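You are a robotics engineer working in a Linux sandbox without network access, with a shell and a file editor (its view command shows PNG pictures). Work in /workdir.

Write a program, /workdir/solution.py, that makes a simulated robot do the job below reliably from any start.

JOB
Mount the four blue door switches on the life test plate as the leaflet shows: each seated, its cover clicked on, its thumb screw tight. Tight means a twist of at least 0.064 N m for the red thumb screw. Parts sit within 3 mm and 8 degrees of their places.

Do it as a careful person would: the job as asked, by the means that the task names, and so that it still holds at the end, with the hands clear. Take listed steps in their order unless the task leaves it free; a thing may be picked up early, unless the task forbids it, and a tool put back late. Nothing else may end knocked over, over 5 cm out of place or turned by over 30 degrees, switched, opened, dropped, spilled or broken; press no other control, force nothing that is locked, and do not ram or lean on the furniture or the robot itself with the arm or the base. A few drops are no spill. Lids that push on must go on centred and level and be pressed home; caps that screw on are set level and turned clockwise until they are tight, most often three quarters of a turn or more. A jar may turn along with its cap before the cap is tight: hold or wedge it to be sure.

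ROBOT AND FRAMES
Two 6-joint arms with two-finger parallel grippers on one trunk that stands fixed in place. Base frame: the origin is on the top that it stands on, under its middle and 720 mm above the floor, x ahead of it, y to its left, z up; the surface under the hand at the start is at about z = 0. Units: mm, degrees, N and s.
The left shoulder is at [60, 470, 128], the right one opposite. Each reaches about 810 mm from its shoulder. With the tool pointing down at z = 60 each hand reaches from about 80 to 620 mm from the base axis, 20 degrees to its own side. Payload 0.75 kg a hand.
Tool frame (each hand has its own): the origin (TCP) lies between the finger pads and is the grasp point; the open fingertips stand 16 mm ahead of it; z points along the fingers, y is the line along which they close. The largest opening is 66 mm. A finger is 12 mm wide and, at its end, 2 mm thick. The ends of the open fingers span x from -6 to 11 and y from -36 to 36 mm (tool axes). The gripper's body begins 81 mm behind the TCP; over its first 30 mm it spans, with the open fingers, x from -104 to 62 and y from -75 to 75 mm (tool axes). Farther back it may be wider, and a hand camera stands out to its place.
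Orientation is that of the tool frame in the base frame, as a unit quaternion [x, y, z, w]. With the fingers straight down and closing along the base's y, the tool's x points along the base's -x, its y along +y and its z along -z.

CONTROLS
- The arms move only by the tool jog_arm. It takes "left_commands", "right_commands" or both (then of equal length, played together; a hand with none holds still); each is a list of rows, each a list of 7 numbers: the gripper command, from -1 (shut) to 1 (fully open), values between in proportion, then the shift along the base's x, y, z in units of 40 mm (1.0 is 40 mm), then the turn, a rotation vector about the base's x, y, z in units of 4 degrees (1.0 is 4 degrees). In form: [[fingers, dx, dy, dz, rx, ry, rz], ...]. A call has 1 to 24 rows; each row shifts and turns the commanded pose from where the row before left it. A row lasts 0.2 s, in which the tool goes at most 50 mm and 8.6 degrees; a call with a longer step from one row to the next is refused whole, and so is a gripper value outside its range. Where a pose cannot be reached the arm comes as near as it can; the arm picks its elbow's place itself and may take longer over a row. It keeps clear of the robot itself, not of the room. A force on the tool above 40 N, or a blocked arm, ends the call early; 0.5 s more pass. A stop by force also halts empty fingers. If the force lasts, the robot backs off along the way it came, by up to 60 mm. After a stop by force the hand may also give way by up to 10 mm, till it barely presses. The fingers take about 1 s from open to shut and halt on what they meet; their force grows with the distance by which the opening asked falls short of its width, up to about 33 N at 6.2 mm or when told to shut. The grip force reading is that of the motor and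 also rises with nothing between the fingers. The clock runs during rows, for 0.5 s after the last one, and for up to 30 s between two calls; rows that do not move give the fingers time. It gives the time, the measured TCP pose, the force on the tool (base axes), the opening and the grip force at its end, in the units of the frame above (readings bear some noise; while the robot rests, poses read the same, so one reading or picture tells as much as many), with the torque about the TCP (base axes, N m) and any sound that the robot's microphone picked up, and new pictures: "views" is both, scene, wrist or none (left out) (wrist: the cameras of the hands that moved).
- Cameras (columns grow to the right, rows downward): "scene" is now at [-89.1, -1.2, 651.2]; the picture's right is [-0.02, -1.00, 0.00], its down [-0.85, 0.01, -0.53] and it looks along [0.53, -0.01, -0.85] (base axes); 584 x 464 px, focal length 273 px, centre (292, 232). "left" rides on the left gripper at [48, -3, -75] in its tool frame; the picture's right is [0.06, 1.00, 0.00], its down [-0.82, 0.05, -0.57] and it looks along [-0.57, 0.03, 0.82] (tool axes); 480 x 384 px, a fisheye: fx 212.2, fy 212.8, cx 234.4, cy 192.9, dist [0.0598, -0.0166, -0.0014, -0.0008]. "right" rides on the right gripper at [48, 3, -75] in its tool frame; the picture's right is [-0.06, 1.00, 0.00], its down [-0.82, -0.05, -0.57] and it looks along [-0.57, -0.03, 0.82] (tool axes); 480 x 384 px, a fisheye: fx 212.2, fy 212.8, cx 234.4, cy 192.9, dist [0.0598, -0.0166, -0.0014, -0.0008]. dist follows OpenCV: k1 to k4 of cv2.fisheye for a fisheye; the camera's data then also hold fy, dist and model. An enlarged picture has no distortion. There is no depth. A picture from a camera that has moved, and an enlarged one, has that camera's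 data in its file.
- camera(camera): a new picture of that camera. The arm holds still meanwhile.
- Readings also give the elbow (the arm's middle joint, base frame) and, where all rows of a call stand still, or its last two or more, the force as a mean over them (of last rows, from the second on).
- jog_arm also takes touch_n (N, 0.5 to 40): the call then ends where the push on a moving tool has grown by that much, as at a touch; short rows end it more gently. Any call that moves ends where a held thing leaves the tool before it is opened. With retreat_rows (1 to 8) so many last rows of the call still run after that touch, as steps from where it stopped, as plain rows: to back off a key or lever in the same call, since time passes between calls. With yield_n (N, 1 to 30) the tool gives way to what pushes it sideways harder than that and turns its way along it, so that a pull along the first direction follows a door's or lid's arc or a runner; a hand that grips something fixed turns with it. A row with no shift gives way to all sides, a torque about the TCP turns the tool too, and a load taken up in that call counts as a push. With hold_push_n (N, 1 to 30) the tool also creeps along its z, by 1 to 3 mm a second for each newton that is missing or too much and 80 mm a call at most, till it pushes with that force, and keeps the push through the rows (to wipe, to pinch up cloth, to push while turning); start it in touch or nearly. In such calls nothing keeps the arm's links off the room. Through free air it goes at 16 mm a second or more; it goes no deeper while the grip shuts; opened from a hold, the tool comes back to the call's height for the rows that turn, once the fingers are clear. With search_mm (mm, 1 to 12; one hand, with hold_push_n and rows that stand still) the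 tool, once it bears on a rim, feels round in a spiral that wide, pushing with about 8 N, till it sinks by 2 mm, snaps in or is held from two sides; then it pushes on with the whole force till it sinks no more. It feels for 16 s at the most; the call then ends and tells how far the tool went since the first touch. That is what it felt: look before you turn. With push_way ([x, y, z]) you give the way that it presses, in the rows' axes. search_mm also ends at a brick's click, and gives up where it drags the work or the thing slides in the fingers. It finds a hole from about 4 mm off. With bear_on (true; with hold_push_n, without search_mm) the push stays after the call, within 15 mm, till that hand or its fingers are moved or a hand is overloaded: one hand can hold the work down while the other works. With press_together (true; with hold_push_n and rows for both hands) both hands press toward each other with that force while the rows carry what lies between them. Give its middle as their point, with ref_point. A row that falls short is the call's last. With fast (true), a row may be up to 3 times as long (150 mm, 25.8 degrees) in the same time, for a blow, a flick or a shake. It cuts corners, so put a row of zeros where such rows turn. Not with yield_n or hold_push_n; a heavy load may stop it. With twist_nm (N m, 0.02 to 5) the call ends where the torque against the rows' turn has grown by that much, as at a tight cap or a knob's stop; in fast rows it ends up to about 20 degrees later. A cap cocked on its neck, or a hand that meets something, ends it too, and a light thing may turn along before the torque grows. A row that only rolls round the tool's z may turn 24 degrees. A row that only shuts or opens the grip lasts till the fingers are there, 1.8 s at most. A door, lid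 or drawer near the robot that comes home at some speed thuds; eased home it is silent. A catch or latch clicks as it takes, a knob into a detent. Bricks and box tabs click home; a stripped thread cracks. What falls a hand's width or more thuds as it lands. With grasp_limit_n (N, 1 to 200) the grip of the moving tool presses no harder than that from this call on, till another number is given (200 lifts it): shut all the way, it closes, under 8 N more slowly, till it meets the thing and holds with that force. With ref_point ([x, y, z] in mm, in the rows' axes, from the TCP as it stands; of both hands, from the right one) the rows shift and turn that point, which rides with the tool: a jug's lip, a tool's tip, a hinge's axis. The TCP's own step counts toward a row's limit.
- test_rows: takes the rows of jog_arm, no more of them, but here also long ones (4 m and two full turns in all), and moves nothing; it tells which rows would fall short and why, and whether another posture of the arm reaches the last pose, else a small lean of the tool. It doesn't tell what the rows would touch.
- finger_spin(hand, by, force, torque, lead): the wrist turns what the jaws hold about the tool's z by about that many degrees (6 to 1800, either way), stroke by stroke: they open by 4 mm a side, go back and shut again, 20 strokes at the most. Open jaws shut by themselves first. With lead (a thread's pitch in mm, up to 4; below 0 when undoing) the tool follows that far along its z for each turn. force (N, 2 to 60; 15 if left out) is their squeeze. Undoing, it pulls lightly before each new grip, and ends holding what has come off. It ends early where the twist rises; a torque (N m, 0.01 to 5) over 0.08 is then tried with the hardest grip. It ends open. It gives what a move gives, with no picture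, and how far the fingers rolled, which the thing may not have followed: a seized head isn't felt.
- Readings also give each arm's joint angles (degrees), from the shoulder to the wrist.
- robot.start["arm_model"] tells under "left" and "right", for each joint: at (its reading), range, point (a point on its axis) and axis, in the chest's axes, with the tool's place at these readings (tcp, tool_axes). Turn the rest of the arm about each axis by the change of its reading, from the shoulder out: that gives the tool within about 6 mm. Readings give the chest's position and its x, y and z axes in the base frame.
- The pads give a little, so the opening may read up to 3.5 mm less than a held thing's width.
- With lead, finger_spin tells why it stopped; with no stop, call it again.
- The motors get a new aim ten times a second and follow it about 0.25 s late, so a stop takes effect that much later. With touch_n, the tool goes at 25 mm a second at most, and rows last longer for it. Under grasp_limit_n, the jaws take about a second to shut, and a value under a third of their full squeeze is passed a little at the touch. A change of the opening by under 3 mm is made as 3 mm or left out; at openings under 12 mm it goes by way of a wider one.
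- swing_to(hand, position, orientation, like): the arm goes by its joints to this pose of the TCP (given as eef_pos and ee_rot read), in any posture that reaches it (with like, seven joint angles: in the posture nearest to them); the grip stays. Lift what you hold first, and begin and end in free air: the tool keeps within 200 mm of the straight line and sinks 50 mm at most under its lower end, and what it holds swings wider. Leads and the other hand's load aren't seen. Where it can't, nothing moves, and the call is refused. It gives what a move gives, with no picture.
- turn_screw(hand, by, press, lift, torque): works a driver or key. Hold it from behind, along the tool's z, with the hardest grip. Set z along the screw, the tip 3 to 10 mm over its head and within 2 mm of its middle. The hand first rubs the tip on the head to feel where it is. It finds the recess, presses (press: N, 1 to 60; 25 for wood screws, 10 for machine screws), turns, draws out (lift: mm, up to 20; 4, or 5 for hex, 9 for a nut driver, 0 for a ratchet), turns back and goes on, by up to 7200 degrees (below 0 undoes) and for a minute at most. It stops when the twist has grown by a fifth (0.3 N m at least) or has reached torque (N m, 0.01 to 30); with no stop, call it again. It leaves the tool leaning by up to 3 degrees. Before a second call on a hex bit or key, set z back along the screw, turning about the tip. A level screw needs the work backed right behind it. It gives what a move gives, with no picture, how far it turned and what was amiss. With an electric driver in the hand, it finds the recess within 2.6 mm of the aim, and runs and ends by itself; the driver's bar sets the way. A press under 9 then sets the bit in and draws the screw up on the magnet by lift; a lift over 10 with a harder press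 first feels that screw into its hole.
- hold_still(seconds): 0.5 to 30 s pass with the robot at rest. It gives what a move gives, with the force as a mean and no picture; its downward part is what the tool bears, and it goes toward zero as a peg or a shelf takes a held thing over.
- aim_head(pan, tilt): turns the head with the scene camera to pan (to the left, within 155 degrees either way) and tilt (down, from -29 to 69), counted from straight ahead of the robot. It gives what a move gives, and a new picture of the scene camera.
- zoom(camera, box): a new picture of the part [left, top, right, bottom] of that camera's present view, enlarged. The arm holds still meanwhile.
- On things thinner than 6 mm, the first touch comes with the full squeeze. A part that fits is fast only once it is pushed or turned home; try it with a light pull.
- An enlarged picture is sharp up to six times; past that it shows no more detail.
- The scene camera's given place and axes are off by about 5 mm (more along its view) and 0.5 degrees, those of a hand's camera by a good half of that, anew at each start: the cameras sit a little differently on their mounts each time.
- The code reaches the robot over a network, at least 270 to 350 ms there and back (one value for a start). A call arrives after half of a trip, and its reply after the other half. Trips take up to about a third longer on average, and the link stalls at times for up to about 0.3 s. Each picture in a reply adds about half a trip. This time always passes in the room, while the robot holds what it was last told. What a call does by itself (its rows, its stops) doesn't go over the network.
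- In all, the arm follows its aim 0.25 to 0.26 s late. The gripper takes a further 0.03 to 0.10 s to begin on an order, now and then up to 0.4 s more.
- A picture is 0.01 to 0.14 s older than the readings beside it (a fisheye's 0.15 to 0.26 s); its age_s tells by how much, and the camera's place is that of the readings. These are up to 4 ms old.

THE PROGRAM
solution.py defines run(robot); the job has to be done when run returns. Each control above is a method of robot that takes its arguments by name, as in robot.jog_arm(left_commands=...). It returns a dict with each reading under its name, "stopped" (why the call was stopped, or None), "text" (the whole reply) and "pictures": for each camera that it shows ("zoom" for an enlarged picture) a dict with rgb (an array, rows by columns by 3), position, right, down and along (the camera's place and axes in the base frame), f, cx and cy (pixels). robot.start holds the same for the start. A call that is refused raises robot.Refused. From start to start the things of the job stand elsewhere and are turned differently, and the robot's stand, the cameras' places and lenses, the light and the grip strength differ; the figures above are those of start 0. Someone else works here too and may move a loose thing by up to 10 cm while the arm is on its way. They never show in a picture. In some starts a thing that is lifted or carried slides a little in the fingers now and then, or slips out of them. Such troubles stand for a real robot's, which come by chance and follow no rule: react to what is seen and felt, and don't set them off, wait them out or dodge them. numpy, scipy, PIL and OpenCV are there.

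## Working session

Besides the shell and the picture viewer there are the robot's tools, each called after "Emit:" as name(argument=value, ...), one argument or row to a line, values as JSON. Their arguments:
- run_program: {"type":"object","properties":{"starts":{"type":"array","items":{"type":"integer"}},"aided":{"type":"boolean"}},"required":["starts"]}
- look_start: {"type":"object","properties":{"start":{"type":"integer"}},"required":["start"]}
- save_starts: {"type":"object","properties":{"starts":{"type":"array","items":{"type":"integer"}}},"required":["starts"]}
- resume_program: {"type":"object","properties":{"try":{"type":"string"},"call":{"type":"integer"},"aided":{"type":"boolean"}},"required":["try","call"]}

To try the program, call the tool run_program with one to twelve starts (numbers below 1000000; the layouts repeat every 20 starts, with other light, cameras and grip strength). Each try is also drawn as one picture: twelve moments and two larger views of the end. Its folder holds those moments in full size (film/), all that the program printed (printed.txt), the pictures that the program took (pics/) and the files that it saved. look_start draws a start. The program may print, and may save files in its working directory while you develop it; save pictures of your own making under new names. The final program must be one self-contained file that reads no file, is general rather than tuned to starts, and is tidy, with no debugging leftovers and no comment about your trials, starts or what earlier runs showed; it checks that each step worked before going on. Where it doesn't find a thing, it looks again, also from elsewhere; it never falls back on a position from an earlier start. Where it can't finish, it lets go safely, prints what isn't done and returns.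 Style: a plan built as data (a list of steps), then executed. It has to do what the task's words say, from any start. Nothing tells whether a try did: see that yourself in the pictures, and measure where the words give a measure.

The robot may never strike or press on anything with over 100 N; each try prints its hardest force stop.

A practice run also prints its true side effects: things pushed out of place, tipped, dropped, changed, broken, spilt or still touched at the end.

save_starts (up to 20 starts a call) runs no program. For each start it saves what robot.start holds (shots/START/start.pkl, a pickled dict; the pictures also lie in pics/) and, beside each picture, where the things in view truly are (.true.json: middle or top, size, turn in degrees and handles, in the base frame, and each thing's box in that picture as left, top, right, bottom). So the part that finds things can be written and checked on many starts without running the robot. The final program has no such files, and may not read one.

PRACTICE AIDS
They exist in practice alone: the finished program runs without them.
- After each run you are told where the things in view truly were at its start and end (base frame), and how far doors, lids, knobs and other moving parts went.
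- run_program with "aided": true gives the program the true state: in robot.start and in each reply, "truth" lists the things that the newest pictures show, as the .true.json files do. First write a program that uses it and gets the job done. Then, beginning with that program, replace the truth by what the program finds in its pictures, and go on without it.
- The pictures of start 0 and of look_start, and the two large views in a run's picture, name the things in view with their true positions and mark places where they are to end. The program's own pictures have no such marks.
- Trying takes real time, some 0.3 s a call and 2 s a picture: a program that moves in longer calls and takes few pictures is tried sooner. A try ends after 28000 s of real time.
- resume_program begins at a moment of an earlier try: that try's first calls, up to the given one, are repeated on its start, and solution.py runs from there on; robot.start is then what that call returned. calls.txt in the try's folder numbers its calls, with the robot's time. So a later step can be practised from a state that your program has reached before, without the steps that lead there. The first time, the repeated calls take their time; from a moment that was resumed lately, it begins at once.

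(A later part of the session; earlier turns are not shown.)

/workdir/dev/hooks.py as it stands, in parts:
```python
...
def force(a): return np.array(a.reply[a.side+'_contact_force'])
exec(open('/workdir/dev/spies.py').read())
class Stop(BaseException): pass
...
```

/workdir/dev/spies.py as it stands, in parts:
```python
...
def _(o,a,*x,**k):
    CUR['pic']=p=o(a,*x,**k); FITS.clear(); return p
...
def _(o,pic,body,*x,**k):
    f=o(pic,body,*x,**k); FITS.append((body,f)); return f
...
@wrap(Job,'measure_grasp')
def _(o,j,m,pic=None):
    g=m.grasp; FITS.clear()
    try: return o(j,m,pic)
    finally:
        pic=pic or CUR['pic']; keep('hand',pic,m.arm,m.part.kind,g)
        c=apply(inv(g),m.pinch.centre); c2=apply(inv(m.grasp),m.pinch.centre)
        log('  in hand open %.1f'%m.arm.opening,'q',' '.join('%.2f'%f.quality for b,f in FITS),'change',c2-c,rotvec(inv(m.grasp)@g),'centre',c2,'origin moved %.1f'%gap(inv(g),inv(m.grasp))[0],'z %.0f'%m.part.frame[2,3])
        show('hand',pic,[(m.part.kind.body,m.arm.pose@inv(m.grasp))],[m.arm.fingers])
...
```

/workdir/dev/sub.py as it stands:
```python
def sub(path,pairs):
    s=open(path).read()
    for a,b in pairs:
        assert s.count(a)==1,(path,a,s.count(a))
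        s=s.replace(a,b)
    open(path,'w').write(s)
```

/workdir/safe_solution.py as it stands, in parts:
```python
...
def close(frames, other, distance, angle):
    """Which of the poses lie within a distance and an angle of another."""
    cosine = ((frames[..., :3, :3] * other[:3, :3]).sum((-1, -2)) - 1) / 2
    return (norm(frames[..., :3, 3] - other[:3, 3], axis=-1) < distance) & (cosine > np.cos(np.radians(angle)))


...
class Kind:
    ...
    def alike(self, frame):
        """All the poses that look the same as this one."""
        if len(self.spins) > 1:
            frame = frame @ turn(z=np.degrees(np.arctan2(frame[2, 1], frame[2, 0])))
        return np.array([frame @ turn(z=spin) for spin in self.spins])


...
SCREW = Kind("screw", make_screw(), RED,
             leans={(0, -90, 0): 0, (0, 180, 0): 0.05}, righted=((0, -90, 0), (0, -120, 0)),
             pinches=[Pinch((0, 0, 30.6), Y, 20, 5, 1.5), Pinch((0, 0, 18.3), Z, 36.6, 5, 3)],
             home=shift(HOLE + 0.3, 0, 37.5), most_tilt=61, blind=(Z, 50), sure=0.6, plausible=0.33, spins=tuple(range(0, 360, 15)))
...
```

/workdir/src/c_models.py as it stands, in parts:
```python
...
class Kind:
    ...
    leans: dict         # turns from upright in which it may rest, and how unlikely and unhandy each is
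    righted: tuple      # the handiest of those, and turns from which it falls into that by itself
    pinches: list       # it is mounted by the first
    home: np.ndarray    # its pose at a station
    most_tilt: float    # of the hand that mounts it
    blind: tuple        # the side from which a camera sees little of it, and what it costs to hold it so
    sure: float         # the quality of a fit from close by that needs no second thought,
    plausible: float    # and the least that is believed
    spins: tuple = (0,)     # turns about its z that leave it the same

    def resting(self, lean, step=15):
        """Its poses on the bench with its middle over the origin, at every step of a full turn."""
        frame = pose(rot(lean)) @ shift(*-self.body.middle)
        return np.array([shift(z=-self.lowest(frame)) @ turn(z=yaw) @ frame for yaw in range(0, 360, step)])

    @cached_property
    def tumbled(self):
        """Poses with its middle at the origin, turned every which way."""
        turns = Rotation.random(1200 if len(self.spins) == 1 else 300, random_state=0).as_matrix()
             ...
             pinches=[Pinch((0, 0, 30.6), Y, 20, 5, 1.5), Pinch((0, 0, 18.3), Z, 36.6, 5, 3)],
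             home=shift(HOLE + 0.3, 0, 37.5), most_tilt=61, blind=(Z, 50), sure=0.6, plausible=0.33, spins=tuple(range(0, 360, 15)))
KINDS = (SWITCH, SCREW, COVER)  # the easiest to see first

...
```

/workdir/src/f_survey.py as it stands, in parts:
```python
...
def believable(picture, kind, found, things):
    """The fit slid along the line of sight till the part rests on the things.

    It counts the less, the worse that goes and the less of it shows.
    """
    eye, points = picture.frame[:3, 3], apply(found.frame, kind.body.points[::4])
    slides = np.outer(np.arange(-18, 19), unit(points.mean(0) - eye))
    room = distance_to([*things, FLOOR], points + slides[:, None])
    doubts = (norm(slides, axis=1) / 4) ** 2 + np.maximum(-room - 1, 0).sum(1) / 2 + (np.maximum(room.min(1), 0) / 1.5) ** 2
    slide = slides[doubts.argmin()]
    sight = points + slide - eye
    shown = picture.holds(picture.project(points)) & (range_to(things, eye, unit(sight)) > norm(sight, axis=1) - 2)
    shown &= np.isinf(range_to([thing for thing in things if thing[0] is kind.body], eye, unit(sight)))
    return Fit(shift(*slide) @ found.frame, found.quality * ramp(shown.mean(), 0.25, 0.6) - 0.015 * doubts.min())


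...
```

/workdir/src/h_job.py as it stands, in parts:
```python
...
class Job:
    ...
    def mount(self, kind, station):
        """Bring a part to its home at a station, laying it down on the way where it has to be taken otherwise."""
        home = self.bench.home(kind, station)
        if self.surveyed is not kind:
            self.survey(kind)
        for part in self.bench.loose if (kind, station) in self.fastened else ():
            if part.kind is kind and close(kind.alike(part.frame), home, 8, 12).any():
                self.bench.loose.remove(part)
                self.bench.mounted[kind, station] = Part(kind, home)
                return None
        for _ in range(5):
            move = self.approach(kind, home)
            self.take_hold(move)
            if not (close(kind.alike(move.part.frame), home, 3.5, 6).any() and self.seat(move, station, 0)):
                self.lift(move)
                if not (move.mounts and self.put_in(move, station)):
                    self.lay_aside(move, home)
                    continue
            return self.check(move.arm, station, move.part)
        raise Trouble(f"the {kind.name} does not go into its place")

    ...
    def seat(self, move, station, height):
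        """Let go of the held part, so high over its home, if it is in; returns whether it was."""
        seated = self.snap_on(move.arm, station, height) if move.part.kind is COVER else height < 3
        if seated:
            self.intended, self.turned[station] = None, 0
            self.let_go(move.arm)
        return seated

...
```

```bash
cd /workdir && cat src/d_vision.py; sed -n 1,50p src/g_plan.py
```

```text
# ---------------------------------------------------------------- pictures and pose fitting

def ramp(values, low, high):
    return np.clip((values - low) / (high - low), 0, 1)


def camera_pose(data):
    axes = np.array([data["right"], data["down"], data["along"]], float).T
    return pose(Rotation.from_matrix(axes).as_matrix(), data["position"])


class Picture:
    """An undistorted picture; frame is the camera's pose in the space in which things are located."""

    def __init__(self, rgb, f, centre, frame, bright=None):
        self.rgb, self.f, self.centre, self.frame = np.asarray(rgb, np.uint8), f, centre, frame
        self.size = np.array(self.rgb.shape[1::-1])
        self.bright = bright or max(np.percentile(self.rgb[::4, ::4].max(2), 80), 60)
        self._blurred = {}

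    @classmethod
    def of(cls, data, frame=None):
        return cls(data["rgb"], data["f"], np.array([data["cx"], data["cy"]]) - 0.5, camera_pose(data) if frame is None else frame)

    def around(self, points, margin):
        """The part of the picture that shows these points, with a margin in mm."""
        pixels, margin = self.project(points), margin * self.scale(np.mean(points, 0))
        low = np.clip(pixels.min(0) - margin, 0, self.size - 24).astype(int)
        high = np.clip(pixels.max(0) + margin, low + 24, self.size).astype(int)
        return Picture(self.rgb[low[1]:high[1], low[0]:high[0]], self.f, self.centre - low, self.frame, self.bright)

    def within(self, frame):
        """The same picture, for locating things in that frame."""
        return Picture(self.rgb, self.f, self.centre, inv(frame) @ self.frame, self.bright)

    def halved(self):
        rgb = cv2.resize(self.rgb, None, fx=0.5, fy=0.5, interpolation=cv2.INTER_AREA)
        return Picture(rgb, self.f / 2, (self.centre - 0.5) / 2, self.frame, self.bright)

    @cached_property
    def stuff(self):
        """How much each pixel looks like each kind of stuff."""
        smooth = self.blurred(0.8)
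        red, green, blue = np.moveaxis(np.log(smooth + 6), 2, 0)
        stuff = np.ones((8, *red.shape), np.float32)
        glaring = ramp(blue - green, 0.16, 0.24) * ramp(blue - 2 * green + red, 0.08, 0.16) * ramp(smooth[..., 2] / self.bright, 0.6, 0.8)
        stuff[BLUE] = np.maximum(ramp(blue - green, 0.33, 0.5) * ramp(blue - red, 0.4, 0.6), glaring)
        stuff[RED] = ramp(red - green, 0.45, 0.8)
        stuff[GREEN] = ramp(green - np.maximum(red, blue), 0.08, 0.24)
        plain = 1 - stuff[BLUE:DARK].max(0)
        stuff[DARK] = plain * ramp(smooth.max(2) / self.bright, 0.65, 0.4)
        stuff[GREY] = plain * ramp(blue - red, 0.45, 0.25)
        stuff[[STEEL, MIRROR]] = 0.3 + 0.7 * plain
        return stuff

    @cached_property
    def shade(self):
        """How bright each pixel is, compared with the bare bench around it."""
        brightness, plain = self.blurred(1.0).mean(2), self.stuff[GREY] > 0.5
        usual = np.median(brightness[plain]) if plain.any() else self.bright
        bench = cv2.medianBlur(np.where(plain & (brightness > 0.6 * usual), brightness, usual).astype(np.uint8), 61)
        return brightness / np.maximum(bench, 1)

    def differs(self, earlier):
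        """How clearly each pixel has changed since an earlier picture from the same place."""
        change = np.log((self.blurred(1.0) + 12) / (earlier.blurred(1.0) + 12))
        return ramp(np.abs(change - np.median(change, axis=(0, 1))).max(2), 0.12, 0.25)

    def covered(self, things):
        """The pixels in which these things, (body, pose) each, should show."""
        mask = np.zeros(self.rgb.shape[:2], np.uint8)
        for body, frame in things:
            for corners in body.solids:
                if apply(inv(self.frame) @ frame, corners)[:, 2].min() > 10:
                    cv2.fillConvexPoly(mask, cv2.convexHull(self.project(apply(frame, corners)).round().astype(np.int32)), 1)
        return cv2.dilate(mask, np.ones((5, 5))) > 0

    def blurred(self, sigma):
        sigma = round(2 ** (round(2 * np.log2(sigma)) / 2), 2)
        if sigma not in self._blurred:
            self._blurred[sigma] = cv2.GaussianBlur(self.rgb.astype(np.float32), (0, 0), sigma)
        return self._blurred[sigma]

    def project(self, points):
        local = apply(inv(self.frame), points)
        return local[..., :2] / np.maximum(local[..., 2:], 1) * self.f + self.centre

    def holds(self, pixels, margin=3):
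        return ((pixels >= margin) & (pixels < self.size - margin)).all(-1)

    def rays(self, pixels):
        return unit(np.insert((np.asarray(pixels) - self.centre) / self.f, 2, 1, axis=-1)) @ self.frame[:3, :3].T

    def on_level(self, pixel, z):
        """The point at height z that shows at a pixel."""
        ray = self.rays(pixel)
        return self.frame[:3, 3] + ray * (z - self.frame[2, 3]) / ray[2]

    def scale(self, point):
        """Pixels per mm at a point."""
        return self.f / max(apply(inv(self.frame), point)[2], 1)


def lookup(image, pixels):
    pixels = pixels.astype(np.float32)
    return cv2.remap(image, pixels[..., 0], pixels[..., 1], cv2.INTER_LINEAR, borderMode=cv2.BORDER_REPLICATE)


class Trace:
    """The edges of a body that a picture should show, and where it does show them."""

    def __init__(self, picture, body, frame, screens=()):
        eye = apply(inv(frame), picture.frame[:3, 3])
        index, across, stuff = body.outline(eye, [(other, inv(frame) @ place) for other, place in screens])
        keep = picture.holds(picture.project(apply(frame, body.points[index])))
        self.picture, self.body = picture, body
        self.index, self.across, self.stuff = index[keep], across[keep], stuff[:, keep]
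        self.points = body.points[self.index]
        self.scale = picture.scale(apply(frame, body.middle))
        self.lay(frame)
        plain = (self.stuff[0] == self.stuff[1]) & (self.stuff[0] != ANY)
        _, cell, crowd = np.unique(self.pixels // (2 * self.scale) @ (1, 4096), return_inverse=True, return_counts=True)
        self.weight = body.length[self.index] * np.where(plain, 0.5, 1.0) * np.minimum(2 / crowd[cell], 1)

    def lay(self, frame):
        def project(points):
            return self.picture.project(apply(frame, points))
        self.pixels = project(self.points)
        self.tangent = unit(project(self.points + 0.1 * self.body.tangents[self.index]) - self.pixels)
        self.normal = self.tangent[:, ::-1] * [-1, 1]
        self.normal *= np.sign(((project(self.points + 0.1 * self.across) - self.pixels) * self.normal).sum(1))[:, None]

    def match(self, frame, spread):
        """Seek each edge along its normal; spread (pixels) is how far off it is likely to be."""
        self.lay(frame)
        step = max(0.7, spread / 4)
        offsets = np.arange(-13, 14) * step
        line = self.pixels[:, None] + self.normal[:, None] * offsets[:, None]
        image = self.picture.blurred(max(0.7, 0.6 * step))
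        aside = self.tangent[:, None] * max(1.5, step, 0.35 * self.scale)
        colour = sum(lookup(image, line + k * aside) for k in (-1, 0, 1)) / 3
        contrast = np.zeros(line.shape[:2])
        contrast[:, 1:-1] = norm(colour[:, 2:] - colour[:, :-2], axis=2)
        relative = contrast / (norm(colour, axis=2) + 40)
        score = np.maximum(relative - 0.008, 0) / (relative + 0.03)
        reach = int(np.clip(round(2.2 / step), 2, 3))
        for material in np.unique(self.stuff[self.stuff != ANY]):
            likeness = lookup(self.picture.stuff[material], line)
            for side, roll in ((0, reach), (1, -reach)):
                shown = np.roll(likeness, roll, 1)
                own, other = self.stuff[side] == material, self.stuff[1 - side] == material
                score[own] *= 0.1 + 0.9 * shown[own]
                if material in (BLUE, RED, GREEN):
                    score[other & ~own] *= 1 - 0.85 * shown[other & ~own]
        score *= (contrast >= np.roll(contrast, 1, 1)) & (contrast > np.roll(contrast, -1, 1))
        score[:, :reach] = score[:, -reach:] = 0
        odds = (score * np.exp(-0.5 * (offsets / (1.5 * spread)) ** 2)) ** 2
        best = odds.argmax(1).clip(1, len(offsets) - 2)
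        rows = np.arange(len(best))
        before, peak, after = (contrast[rows, best + k] for k in (-1, 0, 1))
        self.offset = offsets[best] + step * np.clip(0.5 * (after - before) / (2 * peak - before - after + 1e-6), -1, 1)
        self.target = self.pixels + self.normal * self.offset[:, None]
        self.strength = score[rows, best]
        self.trust = self.weight * self.strength * (odds[rows, best] / (odds.sum(1) + 1e-9)) ** 2

    def equations(self, frame, pivot):
        """Each edge's miss in pixels, and its change with a shift and a turn about the pivot."""
        camera = self.picture.frame
        world = apply(frame, self.points)
        local = apply(inv(camera), world)
        flat = local[:, :2] / local[:, 2:]
        miss = ((self.target - flat * self.picture.f - self.picture.centre) * self.normal).sum(1)
        slope = np.c_[self.normal, -(self.normal * flat).sum(1)] * (self.picture.f / local[:, 2:]) @ camera[:3, :3].T
        return miss, np.c_[slope, np.radians(np.cross(world - pivot, slope))]

    @property
    def tolerance(self):
        return max(0.8, 0.22 * self.scale)


@dataclass
class Fit:
    frame: np.ndarray
    quality: float = 0.0    # share of the expected edges that were found in place; less where few are in view


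def fit(picture, body, guess, spread=3.0, sigma=(10, 10, 10, 10, 10, 10), screens=()):
    """Refine a body's pose on a picture's edges.

    spread is how far off the guess may look (mm); sigma weighs the pull toward the guess (mm and degrees).
    """
    frame, stiffness = guess, np.diag(1 / np.square(sigma))
    trace = Trace(picture, body, frame, screens)
    spreads = np.geomspace(max(spread * trace.scale, 2.0), 1.5 * trace.tolerance, 4 + int(min(spread, 4)))
    for k, pixels in enumerate(spreads):
        if k in (2, len(spreads) - 1):
            trace = Trace(picture, body, frame, screens)
        if len(trace.index) < 10:
            return Fit(guess)
        trace.match(frame, pixels)
        for width in (1.5 * pixels, pixels, 0.7 * pixels):
            pivot = apply(frame, body.middle)
            miss, slope = trace.equations(frame, pivot)
            weight = trace.trust / (1 + (miss / width) ** 2) ** 2 / (3 * width ** 2)
            drift = np.r_[apply(guess, body.middle) - pivot, rotvec(guess[:3, :3] @ frame[:3, :3].T)]
            step = np.linalg.solve(slope.T @ (slope * weight[:, None]) + stiffness, slope.T @ (miss * weight) + stiffness @ drift)
            frame = shift(*step[:3]) @ turned_about(frame, rot(step[3:]), pivot)
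    miss = trace.equations(frame, pivot)[0]
    found = ramp(trace.strength, 0.1, 0.45) * np.exp(-0.5 * (miss / trace.tolerance) ** 2)
    return Fit(frame, found @ trace.weight / max(trace.weight.sum(), 130))


def search(picture, body, frames, radius, screens=(), keep=4):
    """Slide each of the poses across the picture by up to radius (mm); the best, as (score, pixel shift, pose)."""
    scale = picture.scale(apply(frames[0], body.middle))
    shrink = min(1.0, 1.3 / scale)
    image = cv2.resize(picture.blurred(max(0.7, 0.4 / shrink)), None, fx=shrink, fy=shrink, interpolation=cv2.INTER_AREA)
    level = norm(image, axis=2) + 40
    dx, dy = (cv2.Sobel(image, cv2.CV_32F, *order) / 4 / level[..., None] for order in ((1, 0), (0, 1)))
    whole = np.sqrt((dx ** 2 + dy ** 2).sum(2)) + 1e-6
    layers = []
    for heading in np.arange(8) * np.pi / 8:
        along = norm(dx * np.cos(heading) + dy * np.sin(heading), axis=2)
        layers.append(cv2.dilate(((along / whole) ** 4 * ramp(whole, 0.015, 0.09)).astype(np.float32), np.ones((3, 3))))
    layers += [cv2.resize(layer, image.shape[1::-1], interpolation=cv2.INTER_AREA) for layer in picture.stuff]
    reach = int(radius * scale * shrink) + 1
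    layers = np.pad(np.array(layers), ((0, 0), (reach, reach), (reach, reach)), constant_values=0.2)
    windows = np.lib.stride_tricks.sliding_window_view(layers, (2 * reach + 1, 2 * reach + 1), axis=(1, 2))

    def votes(layer, pixels, weight):
        u, v = np.clip(np.rint((pixels + 0.5) * shrink - 0.5).astype(int), 0, np.array(image.shape[1::-1]) - 1).T
        return np.tensordot(weight.astype(np.float32), windows[layer, v, u], 1)

    found = []
    for frame in frames:
        trace = Trace(picture, body, frame, screens)
        if len(trace.index) < 10:
            continue
        heading = np.rint(np.arctan2(trace.normal[:, 1], trace.normal[:, 0]) * 8 / np.pi).astype(int) % 8
        score = votes(heading, trace.pixels, trace.weight)
        for side, sign in ((0, -1), (1, 1)):
            border = (trace.stuff[side] != trace.stuff[1 - side]) & np.isin(trace.stuff[side], (BLUE, RED, GREEN))
            inward = sign * trace.normal[border] * max(scale, 1.5)
            for way in (1, -1) if border.any() else ():
                score += way * votes(8 + trace.stuff[side][border], trace.pixels[border] + way * inward, trace.weight[border])
        score /= trace.weight.sum() ** 0.75
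        v, u = np.unravel_index(score.argmax(), score.shape)
        found.append((score[v, u], (np.array([u, v]) - reach) / shrink, frame))
    return sorted(found, key=lambda item: -item[0])[:keep]


def slid_level(picture, body, frame, pixels):
    """The pose moved at its own height so that it shows shifted by so many pixels."""
    middle = apply(frame, body.middle)
    return shift(*(picture.on_level(picture.project(middle) + pixels, middle[2]) - middle)) @ frame


# ---------------------------------------------------------------- planning grasps and routes

JOINT_LOW = np.array([-30, -60, 29, -125, 14, -166])    # the range that plans keep to
JOINT_HIGH = np.array([75.5, 66, 160, 125, 120, 166])
JOINT_ZONE = np.array([3, 10, 20, 20, 15, 15])          # how near to its ends a posture gets awkward
HOVER = 45          # how far back from a part the hand looks at it
LIFT = 36           # how far a part is lifted before it travels
AT_HAND = (20, 14)  # how far a grasp may be from the one that the hand hovers over, mm and degrees
WIDE, NARROW, RELEASE = 17, 10, 11  # how much wider than a part the fingers open to take it, in tight places, and to let go
SHUT = 4            # how far they are open to push a part
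PUSH_HEIGHTS = (3.5, 15.5, 20, 31, 43)  # of their tips then: over the bench, the plate, the blocks, the sockets, the posts
SKEWS = (0, 30, -30)    # by how much closing fingers may have to turn a part that is hard to get at
MOST_TILT = 52      # of a hand that picks or sets down
MOST_SLOPE = 0.65   # of the line along which its fingers close
TIP = np.array([2.5, 0, 16])    # between the fingertips, in the tool frame
PALM = Body([(box(-20, 20, -76, 76, -102, -76), DARK), (box(18, 63, -13, 13, -96, -73), DARK),
             (box(-108, -72, -30, 30, -140, -98), DARK), (box(-72, -36, -30, 30, -140, -110), DARK),
             (box(-36, 30, -34, 34, -235, -88), DARK)], spacing=14)


@cache
def hand_points(opening):
    """Points on the hand, in the tool frame, and how far each has to keep from things."""
    finger = np.vstack([box(-1.7, 8.4, 0, 1.6, 16, 16), box(-16, 16, 4, 20.5, -24, -24), box(-25, 25, 6, 25, -50, -50)])
    points = Body([(finger[::2] + [0, opening / 2, 0], DARK)], spacing=4).points
    points = np.vstack([points, points * [1, -1, 1], PALM.points])
    return points, np.minimum(0.8 + 0.1 * (TIP[2] - points[:, 2]), 12)


def clearance(arm, joints, opening, things, load=(), most=25):
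    """How much room an arm and the points of its load have to spare among the things, up to most."""
    _, elbow, wrist, tool = (arm.base @ frame for frame in arm.linkage.links(joints + arm.offsets))
    points, margins = hand_points(round(opening))
    points = np.vstack([apply(tool, np.vstack([points, *load])), np.linspace(elbow[:3, 3], wrist[:3, 3], 7)])
    margins = np.r_[margins, np.full(len(points) - len(margins) - 7, 2), np.full(7, 45)]
    spare = distance_to(things, points, margins + most) - margins
    return np.maximum(spare, spare / (1 + margins / 10)).min()


def tilt(tools):
    return np.degrees(np.arccos(np.clip(-tools[..., 2, 2], -1, 1)))


def level_enough(tools):
    return (tilt(tools) < MOST_TILT) & (np.abs(tools[..., 2, 1]) < MOST_SLOPE)


def effort(arm, tools):
```

```bash
cd /workdir && cat src/a_geometry.py src/b_body.py; cat dev/off.py dev/reg1.py dev/sub.py
```

```text
import itertools
from collections import Counter
from collections.abc import Callable
from dataclasses import dataclass, replace
from functools import cache, cached_property, partial

import cv2
import numpy as np
from numpy.linalg import inv, norm
from scipy.optimize import least_squares
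from scipy.spatial import ConvexHull
from scipy.spatial.transform import Rotation

cv2.setNumThreads(1)


# ---------------------------------------------------------------- geometry (mm, degrees)

UP = np.array([0.0, 0.0, 1.0])


def rot(vector):
    """Rotation matrix of a rotation vector."""
    return cv2.Rodrigues(np.radians(np.asarray(vector, float)))[0]


def rotvec(matrix):
    return Rotation.from_matrix(matrix[:3, :3]).as_rotvec(degrees=True)


def pose(rotation=np.eye(3), position=(0, 0, 0)):
    matrix = np.eye(4)
    matrix[:3, :3], matrix[:3, 3] = rotation, position
    return matrix


def shift(x=0.0, y=0.0, z=0.0):
    return pose(position=(x, y, z))


def turn(x=0.0, y=0.0, z=0.0):
    return pose(rot((x, y, z)))


def twist(values):
    """The pose given by a shift and a rotation vector."""
    return pose(rot(values[3:]), values[:3])


def apply(frame, points):
    return np.asarray(points, float) @ frame[:3, :3].T + frame[:3, 3]


def unit(vectors):
    return vectors / np.maximum(norm(vectors, axis=-1, keepdims=True), 1e-9)


def angle_between(a, b):
    return np.degrees(np.arccos(np.clip(unit(np.asarray(a, float)) @ unit(np.asarray(b, float)), -1, 1)))


def least_turn(a, b):
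    """The smallest rotation that takes direction a to direction b."""
    return rot(unit(np.cross(a, b)) * angle_between(a, b))


def turned_about(frame, rotation, point):
    """The frame after a rotation about a point."""
    return shift(*point) @ pose(rotation) @ shift(*-np.asarray(point)) @ frame


def gap(a, b):
    """Distance and angle between two poses."""
    return norm(a[:3, 3] - b[:3, 3]), norm(rotvec(a[:3, :3] @ b[:3, :3].T))


def close(frames, other, distance, angle):
    """Which of the poses lie within a distance and an angle of another."""
    cosine = ((frames[..., :3, :3] * other[:3, :3]).sum((-1, -2)) - 1) / 2
    return (norm(frames[..., :3, 3] - other[:3, 3], axis=-1) < distance) & (cosine > np.cos(np.radians(angle)))


def blend(a, b, share):
    return pose(rot(rotvec(b[:3, :3] @ a[:3, :3].T) * share) @ a[:3, :3], a[:3, 3] + (b[:3, 3] - a[:3, 3]) * share)


# ---------------------------------------------------------------- solid models

ANY, BLUE, RED, GREEN, DARK, GREY, STEEL, MIRROR = range(8)   # what a surface looks like


def box(x0, x1, y0, y1, z0, z1):
    return np.array(list(itertools.product((x0, x1), (y0, y1), (z0, z1))), float)


def arc(x, y, radius, start=0, span=360, count=24):
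    angles = np.radians(start + np.linspace(0, span, count, endpoint=span < 360))
    return np.c_[x + radius * np.cos(angles), y + radius * np.sin(angles)]


def at_height(outline, z):
    return np.c_[outline, np.full(len(outline), z)]


def prism(outline, z0, z1):
    return np.vstack([at_height(outline, z0), at_height(outline, z1)])


def lathe(x, y, *profile, count=24):
    """Corners of a round solid about a vertical axis; the profile lists (radius, z)."""
    return np.vstack([at_height(arc(x, y, radius, count=count), z) for radius, z in profile])


class Body:
    """A thing made of convex solids, (corners, stuff) each, with rings that mark its holes (anticlockwise from outside)."""

    def __init__(self, solids, rings=(), spacing=1.5):
        self.solids = [corners for corners, _ in solids]
        self.stuff = [stuff for _, stuff in solids]
        self.corners = np.vstack([*self.solids, *rings])
        self.planes, self.balls, edges, first = [], [], [], 0
        for corners in self.solids:
            hull = ConvexHull(corners)
            self.planes.append(np.unique(hull.equations.round(5), axis=0))
            middle = (corners.min(0) + corners.max(0)) / 2
            self.balls.append((middle, norm(corners - middle, axis=1).max()))
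            for face, (triangle, others) in enumerate(zip(hull.simplices, hull.neighbors)):
                for k, other in enumerate(others):
                    normals = hull.equations[[face, other], :3]
                    if face < other and normals[0] @ normals[1] < 0.9999:
                        edges.append((*(first + np.delete(triangle, k)), normals, False))
            first += len(corners)
        for ring in rings:
            outward = unit(np.cross(ring[1] - ring[0], ring[2] - ring[1]))
            edges += [(first + k, first + (k + 1) % len(ring), np.array([outward, outward]), True) for k in range(len(ring))]
            first += len(ring)
        samples = []
        for i, j, normals, is_ring in edges:
            length = norm(self.corners[j] - self.corners[i])
            count = max(1, round(length / spacing))
            samples += [(i, j, (k + 0.5) / count, length / count, normals, is_ring) for k in range(count)]
        self.i, self.j, self.share, self.length, self.normals, self.is_ring = map(np.array, zip(*samples))
        run = self.corners[self.j] - self.corners[self.i]
        self.points, self.tangents = self.corners[self.i] + run * self.share[:, None], unit(run)
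        self.sharp = self.is_ring | ((self.normals[:, 0] * self.normals[:, 1]).sum(1) < 0.85)
        self.low, self.high = self.corners.min(0), self.corners.max(0)
        self.middle, self.bounds = (self.low + self.high) / 2, box(*np.c_[self.low, self.high].ravel())

    def cast(self, origin, rays):
        """Range, stuff and surface normal of what each unit ray meets first."""
        ranges, stuff, normals = np.full(len(rays), np.inf), np.full(len(rays), ANY), np.zeros((len(rays), 3))
        for planes, (middle, radius), material in zip(self.planes, self.balls, self.stuff):
            offset = middle - origin
            near = np.flatnonzero(offset @ offset - (rays @ offset) ** 2 <= radius ** 2)
            if not len(near):
                continue
            slope = rays[near] @ planes[:, :3].T
            slope[np.abs(slope) < 1e-9] = 1e-9
            reach = -(planes[:, :3] @ origin + planes[:, 3]) / slope
            entries = np.where(slope < 0, reach, -np.inf)
            entry = entries.max(1)
            hit = (entry < np.where(slope > 0, reach, np.inf).min(1)) & (entry > 0) & (entry < ranges[near])
            near = near[hit]
            ranges[near], stuff[near], normals[near] = entry[hit], material, planes[entries[hit].argmax(1), :3]
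        return ranges, stuff, normals

    def distance(self, points, most=30.0):
        """How far each point lies outside, up to most; below zero inside."""
        distances = np.zeros(len(points)) + most
        near = np.flatnonzero((np.abs(points - self.middle) - (self.high - self.low) / 2).max(1) < most)
        for planes in self.planes if len(near) else ():
            distances[near] = np.minimum(distances[near], (points[near] @ planes[:, :3].T + planes[:, 3]).max(1))
        return distances

    def outline(self, eye, screens=()):
        """Edge samples that an eye sees past the screens, (body, pose) each, and the stuff on their two sides."""
        sight = self.points - eye
        facing = np.einsum("nkd,nd->nk", self.normals, unit(sight)) < -0.25 * self.is_ring[:, None]
        index = np.flatnonzero(np.where(self.sharp, facing.any(1), facing[:, 0] != facing[:, 1]))
        ranges, rays = norm(sight[index], axis=1), unit(sight[index])
        across = np.cross(rays, self.tangents[index])
        keep = self.cast(eye, rays)[0] > ranges - np.where(self.is_ring[index], 5.5, 0.4)
        keep &= (norm(across, axis=1) > 0.3) & (range_to(screens, eye, rays) > ranges)
        index, across = index[keep], unit(across[keep])
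        sides = np.vstack([sight[index] - 0.3 * across, sight[index] + 0.3 * across])
        ranges, stuff, normals = (v.reshape(2, len(index), *v.shape[1:]) for v in self.cast(eye, unit(sides)))
        creased = ((normals[0] * normals[1]).sum(1) < 0.85) & (stuff[0] != MIRROR) & (stuff[0] != DARK)
        stepped = np.abs(np.minimum(ranges[0], 1e4) - np.minimum(ranges[1], 1e4)) > 2.5
        keep = self.is_ring[index] | (stuff[0] != stuff[1]) | ((stuff[0] != ANY) & (creased | stepped))
        stuff[:, self.is_ring[index]] = ANY
        return index[keep], across[keep], stuff[:, keep]


def range_to(things, eye, rays):
    """How far each unit ray gets from an eye among the things, (body, pose) each."""
    ranges = [body.cast(apply(inv(frame), eye), rays @ frame[:3, :3])[0] for body, frame in things]
    return np.min([np.full(len(rays), np.inf), *ranges], axis=0)


def distance_to(things, points, most=30.0):
    """How far each point lies from the nearest of the things, up to most."""
    flat = np.reshape(points, (-1, 3))
    return np.min([body.distance(apply(inv(frame), flat), most) for body, frame in things], axis=0).reshape(np.shape(points)[:-1])


def near(things, point, reach):
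    """Those of the things that come within reach of a point."""
    return [thing for thing in things if distance_to([thing], point, reach) < reach]
import sys,os; sys.path.insert(0,'/workdir/dev'); os.environ['OMP_NUM_THREADS']=os.environ['OPENBLAS_NUM_THREADS']='1'
from hooks import *
import hooks
class R: start=pickle.load(open('/workdir/shots/0/start.pkl','rb')); n=0; clock=0; Refused=KeyError
CUR['robot']=R; LOG[0]=sys.stdout
def kept(path):
    p,*rest=load(path); return (Picture(cv2.imdecode(p[0],1),*p[1:]),*rest)
KIND={k.name:k for k in KINDS}
"""recognise on stored close pictures vs. the logged result: python3 reg1.py run kinds which part"""
from off import *
import glob,re
kinds=sys.argv[2].split(','); which=sys.argv[3].split(','); part,parts=map(int,sys.argv[4].split('/'))
files=[f for w in which for f in sorted(glob.glob('/workdir/runs/%s_*/k*_%s.pkl'%(sys.argv[1],w)))][part::parts]
for f in files:
    pic,tool,op,kind,before,things=kept(f)
    if kind not in kinds: continue
    n=int(f.split('/k')[-1][:4]); m=re.search(r'^ *%d +\S+ +(?:seek|inspect) (\S+) q(\S+)'%n,open(os.path.dirname(f)+'/dev.txt').read(),re.M)
    kind=KIND[kind]; fingers=(make_fingers(op),tool); FITS.clear()
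    if 'inspect' in f:
        place=apply(before,kind.body.middle); expected=[turned_about(before,rot(UP*yaw),place) for yaw in (-8,0,8)]
    else: place=before[:3,3]; expected=()
    r=recognise(pic,kind,place,things,fingers,expected)
    print(f.split('start')[-1][:-4],m.group(1),m.group(2),pdesc(Part(kind,r.frame)),'%.2f'%r.quality,flush=True)
    if 'seek' in f or abs(r.quality-float(m.group(2)))>.1: cv2.imwrite('/tmp/rg_%s.jpg'%f.split('start')[-1][:-4].replace('/','_'),draw(pic,kind.body,r.frame,[fingers,*near(things,Part(kind,r.frame).middle,60)]))
def sub(path,pairs):
    s=open(path).read()
    for a,b in pairs:
        assert s.count(a)==1,(path,a,s.count(a))
        s=s.replace(a,b)
    open(path,'w').write(s)
```

```bash
cd /workdir/dev && (python3 reg1.py 041 screw seek,inspect 0/2 > /tmp/before0.txt & python3 reg1.py 041 screw seek,inspect 1/2 > /tmp/before1.txt; wait); wc -l /tmp/before*.txt
cd /workdir && python3 - <<'E'
import sys; sys.path.insert(0,'dev')
from sub import sub
sub('src/c_models.py',[("    spins: tuple = (0,)     # turns about its z that leave it the same\n",
"    spins: tuple = (0,)     # turns about its z that leave it the same\n    shank: float = 0.0      # the length of it that may stand in a hole\n"),
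("sure=0.6, plausible=0.33, spins=tuple(range(0, 360, 15)))","sure=0.6, plausible=0.33,\n             spins=tuple(range(0, 360, 15)), shank=10)")])
sub('src/f_survey.py',[("    doubts = (norm(slides, axis=1) / 4) ** 2 + np.maximum(-room - 1, 0).sum(1) / 2 + (np.maximum(room.min(1), 0) / 1.5) ** 2\n",
"    overlaps = np.maximum(-room - 1, 0) @ (kind.body.points[::4, 2] >= kind.shank)\n    doubts = (norm(slides, axis=1) / 4) ** 2 + overlaps / 2 + (np.maximum(room.min(1), 0) / 1.5) ** 2\n")])
E
cd dev; (python3 reg1.py 041 screw seek,inspect 0/2 > /tmp/after0.txt & python3 reg1.py 041 screw seek,inspect 1/2 > /tmp/after1.txt; wait); cat /tmp/before[01].txt | sort > /tmp/b.txt; cat /tmp/after[01].txt | sort > /tmp/a.txt; paste /tmp/b.txt /tmp/a.txt | awk '$4!=$9 || $5!=$10 {print $1,$2,$3,$4,$5,"->",$9,$10}'
```

```text
  72 /tmp/before0.txt
  74 /tmp/before1.txt
 146 total
76/k1048_seek sc(273,178,62|0) 0.42 sc(275,178,56|0) 0.39 -> sc(275,178,54|0) 0.46
76/k1052_inspect sc(278,178,62|1) 0.52 sc(278,178,62|1) 0.52 -> sc(274,178,53|1) 0.58
79/k0565_seek sc(333,23,56|0) 0.45 sc(333,23,56|0) 0.45 -> sc(334,24,54|0) 0.52
79/k0568_inspect sc(331,22,62|0) 0.62 sc(331,22,62|0) 0.62 -> sc(334,23,55|0) 0.67
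79/k0589_seek sc(332,22,62|0) 0.47 sc(332,22,62|0) 0.47 -> sc(334,24,53|0) 0.54
79/k0592_inspect sc(333,26,61|0) 0.54 sc(333,26,61|0) 0.54 -> sc(334,22,54|0) 0.60
79/k0612_seek sc(332,22,62|0) 0.55 sc(333,23,57|0) 0.51 -> sc(334,24,54|0) 0.58
79/k0615_inspect sc(334,25,63|4) 0.43 sc(334,25,63|4) 0.43 -> sc(334,23,53|1) 0.46
79/k0657_inspect sc(336,22,62|1) 0.54 sc(336,22,62|1) 0.54 -> sc(333,23,54|1) 0.59
79/k0679_seek sc(332,23,62|1) 0.43 sc(333,23,56|0) 0.40 -> sc(334,25,53|2) 0.48
79/k0682_inspect sc(334,26,61|0) 0.54 sc(334,26,61|0) 0.54 -> sc(334,22,54|0) 0.61
79/k0702_seek sc(333,24,56|1) 0.50 sc(333,24,56|1) 0.50 -> sc(334,24,53|1) 0.58
79/k0705_inspect sc(332,24,62|2) 0.48 sc(332,24,62|2) 0.48 -> sc(334,23,54|0) 0.54
80/k0721_seek sc(324,86,62|0) 0.45 sc(324,86,62|0) 0.44 -> sc(326,86,54|0) 0.51
80/k0725_inspect sc(328,85,62|2) 0.55 sc(328,85,62|2) 0.55 -> sc(328,85,61|2) 0.55
80/k0748_seek sc(324,86,62|0) 0.48 sc(324,86,62|0) 0.48 -> sc(326,86,54|0) 0.55
80/k0751_inspect sc(328,88,62|2) 0.51 sc(328,88,62|2) 0.51 -> sc(324,85,53|1) 0.60
80/k0774_seek sc(323,85,62|0) 0.45 sc(324,85,62|0) 0.42 -> sc(326,86,54|1) 0.49
80/k0777_inspect sc(323,86,62|0) 0.52 sc(323,86,62|0) 0.52 -> sc(326,86,54|0) 0.58
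80/k0819_inspect sc(328,87,62|1) 0.53 sc(328,87,62|1) 0.53 -> sc(324,85,53|1) 0.61
80/k0841_seek sc(330,85,57|21) 0.40 sc(330,85,57|21) 0.40 -> sc(326,86,54|0) 0.46
80/k0845_seek sc(324,86,62|0) 0.49 sc(324,86,62|0) 0.49 -> sc(326,86,54|0) 0.55
80/k0848_inspect sc(322,86,62|1) 0.57 sc(322,86,62|1) 0.57 -> sc(322,86,61|1) 0.57
80/k0871_seek sc(324,85,62|0) 0.50 sc(324,85,61|0) 0.50 -> sc(326,86,54|0) 0.57
80/k0874_inspect sc(323,86,62|0) 0.51 sc(323,86,62|0) 0.51 -> sc(326,86,55|0) 0.57
80/k0905_inspect sc(326,86,57|1) 0.53 sc(326,86,57|1) 0.53 -> sc(325,85,54|1) 0.61
82/k0726_seek sc(330,25,62|0) 0.49 sc(330,25,62|0) 0.49 -> sc(332,27,54|0) 0.55
82/k0730_inspect sc(332,27,57|0) 0.53 sc(332,27,57|0) 0.53 -> sc(331,26,53|0) 0.61
```

```bash
cd /workdir && for d in runs/041_start*; do echo "== $d"; cat $d/printed.txt; done
```

```text
== runs/041_start74
seat the switch at RR: dropped on purpose
seat the switch at FL: no switch could be taken as it lay
seat the switch at FL: no switch could be taken as it lay
click on the cover at FL: dropped on purpose
put in the screw at FL: dropped on purpose
all done at 1698.5 calls 975
== runs/041_start75
seat the switch at FR: dropped on purpose
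click on the cover at FL: dropped on purpose
put in the screw at RR: dropped on purpose
put in the screw at RR: the screw is not where it was
put in the screw at RL: the screw does not show in the fingers
all done at 1842.7 calls 1029
== runs/041_start76
seat the switch at FR: dropped on purpose
click on the cover at RL: dropped on purpose
click on the cover at RL: no cover could be taken as it lay
click on the cover at RL: the cover is not where it was
click on the cover at RL: no cover could be taken as it lay
click on the cover at RL: no cover could be taken as it lay
click on the cover at FL: the cover does not go into its place
put in the screw at FL: the fingers do not get round the screw
put in the screw at FL: no screw could be taken as it lay
put in the screw at FL: dropped on purpose
all done at 2019.7 calls 1137
== runs/041_start77
seat the switch at RR: dropped on purpose
seat the switch at FR: no switch could be taken as it lay
seat the switch at FL: the part slipped out of the right hand
seat the switch at FL: the part slipped out of the right hand
seat the switch at FL: a switch could not be made out as it lay
seat the switch at FL: the fingers do not get round the switch
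seat the switch at FL: no switch could be taken as it lay
seat the switch at FL: no switch could be taken as it lay
click on the cover at RR: dropped on purpose
put in the screw at FL: dropped on purpose
all done at 2185.6 calls 1228
== runs/041_start78
seat the switch at FR: dropped on purpose
seat the switch at FR: no switch could be taken as it lay
seat the switch at FR: the part slipped out of the left hand
seat the switch at FL: no switch could be taken as it lay
click on the cover at FR: dropped on purpose
put in the screw at RR: the screw does not sit at its place
put in the screw at RL: dropped on purpose
put in the screw at RL: the screw does not show in the fingers
put in the screw at RL: the screw does not show in the fingers
put in the screw at RL: the screw does not show in the fingers
put in the screw at RL: the screw does not show in the fingers
put in the screw at RL: the screw does not show in the fingers
all done at 2335.8 calls 1311
== runs/041_start79
seat the switch at RR: dropped on purpose
click on the cover at RR: dropped on purpose
click on the cover at RR: the cover is not where it was
put in the screw at RL: the screw does not show in the fingers
free the hands: the part slipped out of the right hand
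put in the screw at RL: the part slipped out of the left hand
put in the screw at RL: the part slipped out of the left hand
put in the screw at RL: no screw could be taken as it lay
put in the screw at RL: the part slipped out of the left hand
put in the screw at RL: the part slipped out of the left hand
put in the screw at RL: no screw could be taken as it lay
put in the screw at RL: the part slipped out of the left hand
not done: put in the screw at RL at 1400.2 calls 747
== runs/041_start80
seat the switch at FL: dropped on purpose
click on the cover at RL: dropped on purpose
click on the cover at RL: the cover is not where it was
put in the screw at RL: the screw does not show in the fingers
put in the screw at FR: dropped on purpose
put in the screw at FR: the part slipped out of the left hand
put in the screw at FR: the part slipped out of the left hand
put in the screw at FR: no screw could be taken as it lay
put in the screw at FR: the part slipped out of the left hand
put in the screw at FR: the part slipped out of the left hand
put in the screw at FR: no screw could be taken as it lay
all done at 1893.7 calls 1112
== runs/041_start81
seat the switch at RR: dropped on purpose
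click on the cover at RR: dropped on purpose
put in the screw at RL: dropped on purpose
put in the screw at RL: the screw does not show in the fingers
put in the screw at RL: the screw does not show in the fingers
put in the screw at RL: the screw does not show in the fingers
put in the screw at RL: the screw does not show in the fingers
put in the screw at RL: the screw does not show in the fingers
put in the screw at RL: the screw does not show in the fingers
put in the screw at RL: the screw does not show in the fingers
not done: put in the screw at RL at 1568.2 calls 857
== runs/041_start82
seat the switch at FR: dropped on purpose
seat the switch at FL: the switch is not where it was
click on the cover at FR: dropped on purpose
put in the screw at RL: the screw does not show in the fingers
put in the screw at RL: the screw does not show in the fingers
put in the screw at RL: the screw does not show in the fingers
put in the screw at RL: the screw does not show in the fingers
free the hands: the part slipped out of the right hand
put in the screw at FL: dropped on purpose
put in the screw at FL: the fingers do not get round the screw
put in the screw at FL: the fingers do not get round the screw
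put in the screw at FL: no screw could be taken as it lay
all done at 2068.2 calls 1183
== runs/041_start83
seat the switch at FR: dropped on purpose
click on the cover at RR: dropped on purpose
click on the cover at RR: the fingers do not get round the cover
click on the cover at RR: the fingers do not get round the cover
click on the cover at RR: no cover could be taken as it lay
click on the cover at RR: a cover could not be made out as it lay
click on the cover at FR: no cover could be taken as it lay
click on the cover at FR: a cover could not be made out as it lay
click on the cover at FL: no cover could be taken as it lay
click on the cover at FL: the cover is not where it was
put in the screw at RL: dropped on purpose
all done at 3014.9 calls 1491
== runs/041_start84
seat the switch at FR: dropped on purpose
click on the cover at RR: dropped on purpose
click on the cover at RL: the cover does not show in the fingers
put in the screw at FR: dropped on purpose
all done at 1673.9 calls 946
== runs/041_start85
seat the switch at FR: dropped on purpose
seat the switch at FL: no switch could be taken as it lay
seat the switch at FL: the switch does not show in the fingers
click on the cover at FL: dropped on purpose
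put in the screw at RR: dropped on purpose
all done at 1901.8 calls 997
```

```bash
cd /workdir && python3 - <<'E'
import sys; sys.path.insert(0,'dev')
from sub import sub
sub('src/h_job.py',[("""            if not (close(kind.alike(move.part.frame), home, 3.5, 6).any() and self.seat(move, station, 0)):
""","""            is_in = close(kind.alike(move.part.frame), home, 7 if kind is SCREW else 3.5, 6).any()
            if not (is_in and self.seat(move, station, 0)):
""")])
sub('dev/spies.py',[("def _(o,j,m,pic=None):","def _(o,j,m,pic):")])
E
n=$(grep -n "TROUBLE put in the screw at RR" runs/041_start78/dev.txt | head -1 | cut -d: -f1); sed -n "$((n-48)),$((n+22))p" runs/041_start78/dev.txt | cut -c1-190
```

```text
 557  986.4   lowered to [ 0.1 -0.0  3.7 -0.1 -0.3 -0.1]
 559  990.3       anchor left moved [-0.3  0.1  0.4] [-0.0 -0.0  0.0] F [-13.8  13.7  30.9] [-2.1  0.5  1.4]
 559  990.3     push 30 {} moved [ 0.5 -1.4 -1.4] clicked False
 560  999.0     said jog_arm ['the left tool went since the first touch: [-1.1, 1.9, -3.5]', 'heard: snap', 'stopped in row 3 (left hand): it sank and bears again, or is held from two sides;
 561 1000.2       anchor left moved [0.1 0.0 0.1] [-0.1  0.0  0.1] F [-0.1  0.5  3.4] [-0.7 -0.5  0.3]
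 561 1000.2     push 22 {'search_mm': 3} moved [-1.4  1.9 -3.8] clicked True
 562 1001.5       opening 33.6 -> 33.5 moved [0.6 0.1 0.6] F [ 0.5 -0.8 -0.6] grip 0.1
 563 1003.7       glide z91.2 err [-0.3  2.3 -0.7] F [ 0.1  0.3 -2.5] open 33.5
 564 1003.7   sight q0.75 [-0.1 -0.1  0.2  0.0  0.0  0.1] q [  54    0  119   -9   49 -118]
 564 1003.7   check q0.82 [ 0.2 -0.0 -0.4] [ 0.1  0.9 -0.8] 
 564 1003.7 ===== 12 put in the screw at RR cpu 59
 567 1012.9       anchor left moved [-0.4  1.0  0.0] [0.0 0.1 0.1] F [ 0.5 -0.8  0.7] [-0.2 -1.1  0.2]
 567 1012.9     travel left 2 to [249.6 470.0 221.5] err [ 0.3 -0.4  0.4] 9.2s
 574 1012.9 survey 0.9s missing [0, 0, 0] sc(504,-124,9|89) sc(218,118,9|89) sc(292,-144,8|83) sc(336,-96,9|90) fixtures 9
 574 1012.9   choose 4 r sc(292,-144) p0 o37 t33 q[ 42   8 133  63  23  93]->M(325,17) t50 c7.7 0.8s
 576 1023.9       anchor right moved [-0.8 -0.9 -1.1] [-0.1  0.1 -0.1] F [0.1 0.6 1.7] [0.2 1.1 1.0]
 576 1023.9     travel right 1 to [ 284.2 -189.7   54.7] err [-0.8 -0.5 -0.9] 11.0s
 577 1023.9   inspect sc(291,-143,9|89) q0.61 (0.60 0.61 0.59) moved [-1.3  1.1  1.1] [ 6.3 -2.9  4.0] 0.1s low -0.1
 577 1023.9   choose 1 r sc(291,-143) p0 o37 t34 q[ 40   9 133  67  26  83]->M(325,17) t54 c5.6 0.1s
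 578 1026.2       glide z40.4 err [0.2 0.9 0.5] F [-1.4 -1.2  1.1] open 37.2
 579 1028.2       glide z27.3 err [ 0.9 -0.5  0.6] F [-2.2 -1.5  0.8] open 37.2
 580 1029.7       glide z19.9 err [-0.6  0.4  0.4] F [-2.1 -1.8  0.9] open 37.2
 581 1031.0       glide z17.4 err [-0.2  0.3 -0.1] F [-2.2  0.3  0.8] open 37.2
 582 1032.4       opening 0 -> 18.2 moved [ 0.2 -0.0 -0.3] F [-2.1 -0.9  1.2] grip 32.8
 583 1034.4       glide z53.4 err [-0.7 -0.7 -0.1] F [-0.6  0.6 -1.6] open 18.2
 584 1034.4   in hand open 18.2 q 0.66 0.68 change [ 0.4 -0.1  0.5] [ 0.1  0.1 -0.2] centre [ 2.7 -0.1 11.3] origin moved 0.7 z 46
 587 1043.8       anchor right moved [-0.5 -0.1 -2.8] [-0.3  0.1  0.1] F [-0.6  1.0 -0.4] [-0.9 -1.3  0.9]
 587 1043.8     travel right 3 to [324.5  10.2 105.5] err [-1.3 -0.1  0.7] 9.4s
 588 1043.8   sight q0.63 [0.2 0.7 1.2 0.3 0.0 0.1] q [ 49  21 102  78  33 -96]
 588 1043.8   in hand open 18.2 q 0.52 0.64 change [-0.5  0.1  2.0] [-0.4  3.3  0.1] centre [ 2.2 -0.1 13.4] origin moved 0.8 z 65
 589 1046.4       glide z89.1 err [ 0.4 -0.2  0.8] F [ 0.1 -0.1  1.3] open 18.2
 590 1048.0       glide z82.1 err [ 0.3 -0.9  1.2] F [-0.1  0.2  0.8] open 18.2
 591 1049.7       glide z76.6 err [0.6 0.3 2.4] F [-0.6 -0.6  1.3] open 18.2
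 592 1050.8       anchor right moved [0.1 0.1 0.1] [ 0.1 -0.1 -0.0] F [-0.6 -0.6  1.3] [ 0.2  0.2 -0.9]
 592 1050.8   lowered to [-0.6  0.8  1.0  0.1  0.4 -0.3]
 593 1050.8   in hand open 18.2 q 0.67 0.66 change [ 0.1 -0.1 -0.3] [-0.0 -0.2  0.0] centre [ 2.3 -0.2 13.0] origin moved 0.2 z 39
 594 1052.6       opening 30.2 -> 30.4 moved [0.1 1.0 0.6] F [ 0.0  0.3 -0.6] grip 0.1
 595 1054.8       glide z102.5 err [ 0.3 -2.3 -0.4] F [ 1.9  2.2 -2.0] open 30.4
 596 1054.8   sight q0.64 [0.2 0.3 1.1 0.4 0.6 0.0] q [  44   17  113   92   37 -113]
 596 1054.8   check q0.12 [-5.7 -9.0 -1.0] 1.9 DOUBT
 598 1061.3       anchor right moved [0.5 0.1 0.2] [-0.1 -0.1 -0.0] F [-2.1 -3.8 -0.5] [-2.0 -2.5  0.3]
 598 1061.3     travel right 1 to [325.1   0.2 107.3] err [-0.8  0.4  2.2] 6.5s
 599 1061.3   sight q0.70 [ 0.1 -0.1 -0.0  0.4 -0.0  0.0] q [57 30 71 10 66 59]
 599 1061.3   check q0.07 [-6.9  6.7 -0.5] 1.0 DOUBT
 601 1064.3       anchor right moved [0.4 0.4 1.8] [ 0.2 -0.2 -0.0] F [ 0.6  0.8 -0.3] [2.3 2.7 0.8]
 601 1064.3     travel right 1 to [328.7  -7.9 138.1] err [2.9 0.0 4.1] 3.0s
 602 1064.3   sight q0.62 [-0.2  0.1 -0.3  0.7 -0.2  0.1] q [56 27 69 10 71 59]
 602 1064.3   check q0.04 [-7.1 -5.1 -0.1] 0.9 DOUBT
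 602 1064.3 TROUBLE put in the screw at RR : the screw does not sit at its place
 602 1064.3 recover
 603 1066.0       anchor left moved [-0.5  0.9 -0.1] [0.0 0.1 0.2] F [-0.2 -1.1  0.2] [-0.9  1.1 -0.6]
 604 1067.0       anchor right moved [0.1 0.3 0.6] [ 0.1 -0.0 -0.0] F [2.3 2.7 0.8] [-0.3  0.1 -1.5]
 606 1072.9       anchor right moved [-0.1 -0.5  0.1] [-0.0  0.0 -0.0] F [ 0.9 -0.9  0.8] [1.4 0.3 0.2]
 606 1072.9     travel right 2 to [ 249.9 -478.1  222.0] err [ 0.2 -0.7  0.7] 5.9s
 606 1072.9 ===== 12 put in the screw at RR cpu 62
 613 1072.9 survey 1.4s missing [0, 1, 0] sc(504,-124,9|90) sc(218,119,9|89) sc(336,-96,9|90) fixtures 9
 613 1072.9   suspects screw [(22, -48, 20)]
 615 1083.8       anchor right moved [ 0.7  1.2 -0.8] [ 0.2 -0.1 -0.2] F [-2.9 -3.9 -0.8] [0.6 2.5 0.6]
 615 1083.8     travel right 1 to [328.2  -4.6 120.6] err [-0.4  3.4  0.6] 10.9s
 616 1083.8   look around screw [(324, 45)]
 617 1083.8   seek sc(327,47,29|179) q0.53 (0.09 0.11 0.18 0.18 0.41 0.41 0.19 0.46 0.45 0.47 0.15 0.45 0.17 0.42 0.16 0.25 0.25 0.23 0.47 0.19 0.22 0.13 0.17 0.18 0.48 0.51 0.15 0.57 0.43 0
 617 1083.8   choose 1 l sc(327,47) p0 o30 t5 q[ 57  38  71   0  76 -30]->S(185,0) t4 c61.7 8.0s
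 619 1100.9       anchor right moved [-0.1 -0.4  0.0] [-0.0  0.0 -0.1] F [0.8 0.0 0.0] [ 0.4  0.8 -0.3]
 619 1100.9     travel right 2 to [ 248.7 -477.2  219.5] err [-1.0  0.2 -1.8] 17.1s
 621 1107.5       anchor left moved [ 1.2 -0.1 -1.8] [-0.2 -0.2 -0.0] F [-0.4 -0.1  0.4] [-0.6 -0.2  1.1]
 621 1107.5     travel left 3 to [324.9  36.6  79.0] err [-1.4 -2.9  3.0] 6.6s
 622 1107.5   inspect sc(327,47,29|179) q0.55 (0.55 0.53 0.17 0.10 0.24) moved [-0.1 -0.1  0.1] [ 0.0 -0.2 65.6] 0.3s low 11.1
 622 1107.5   choose 1 l sc(327,47) p0 o30 t9 q[ 59  40  67  -3  80 -38]->S(260,-150) t50 c51.3 8.9s
 623 1118.8       glide z58.6 err [-0.2  0.6  0.8] F [-2.1  3.4  0.4] open 29.6
 624 1120.7       glide z42.9 err [-1.2 -1.5  2.2] F [-0.2 -1.0  0.6] open 29.6
 625 1122.3       glide z34.0 err [1.5 0.1 2.3] F [ 0.7 -0.3 -0.2] open 29.6
```

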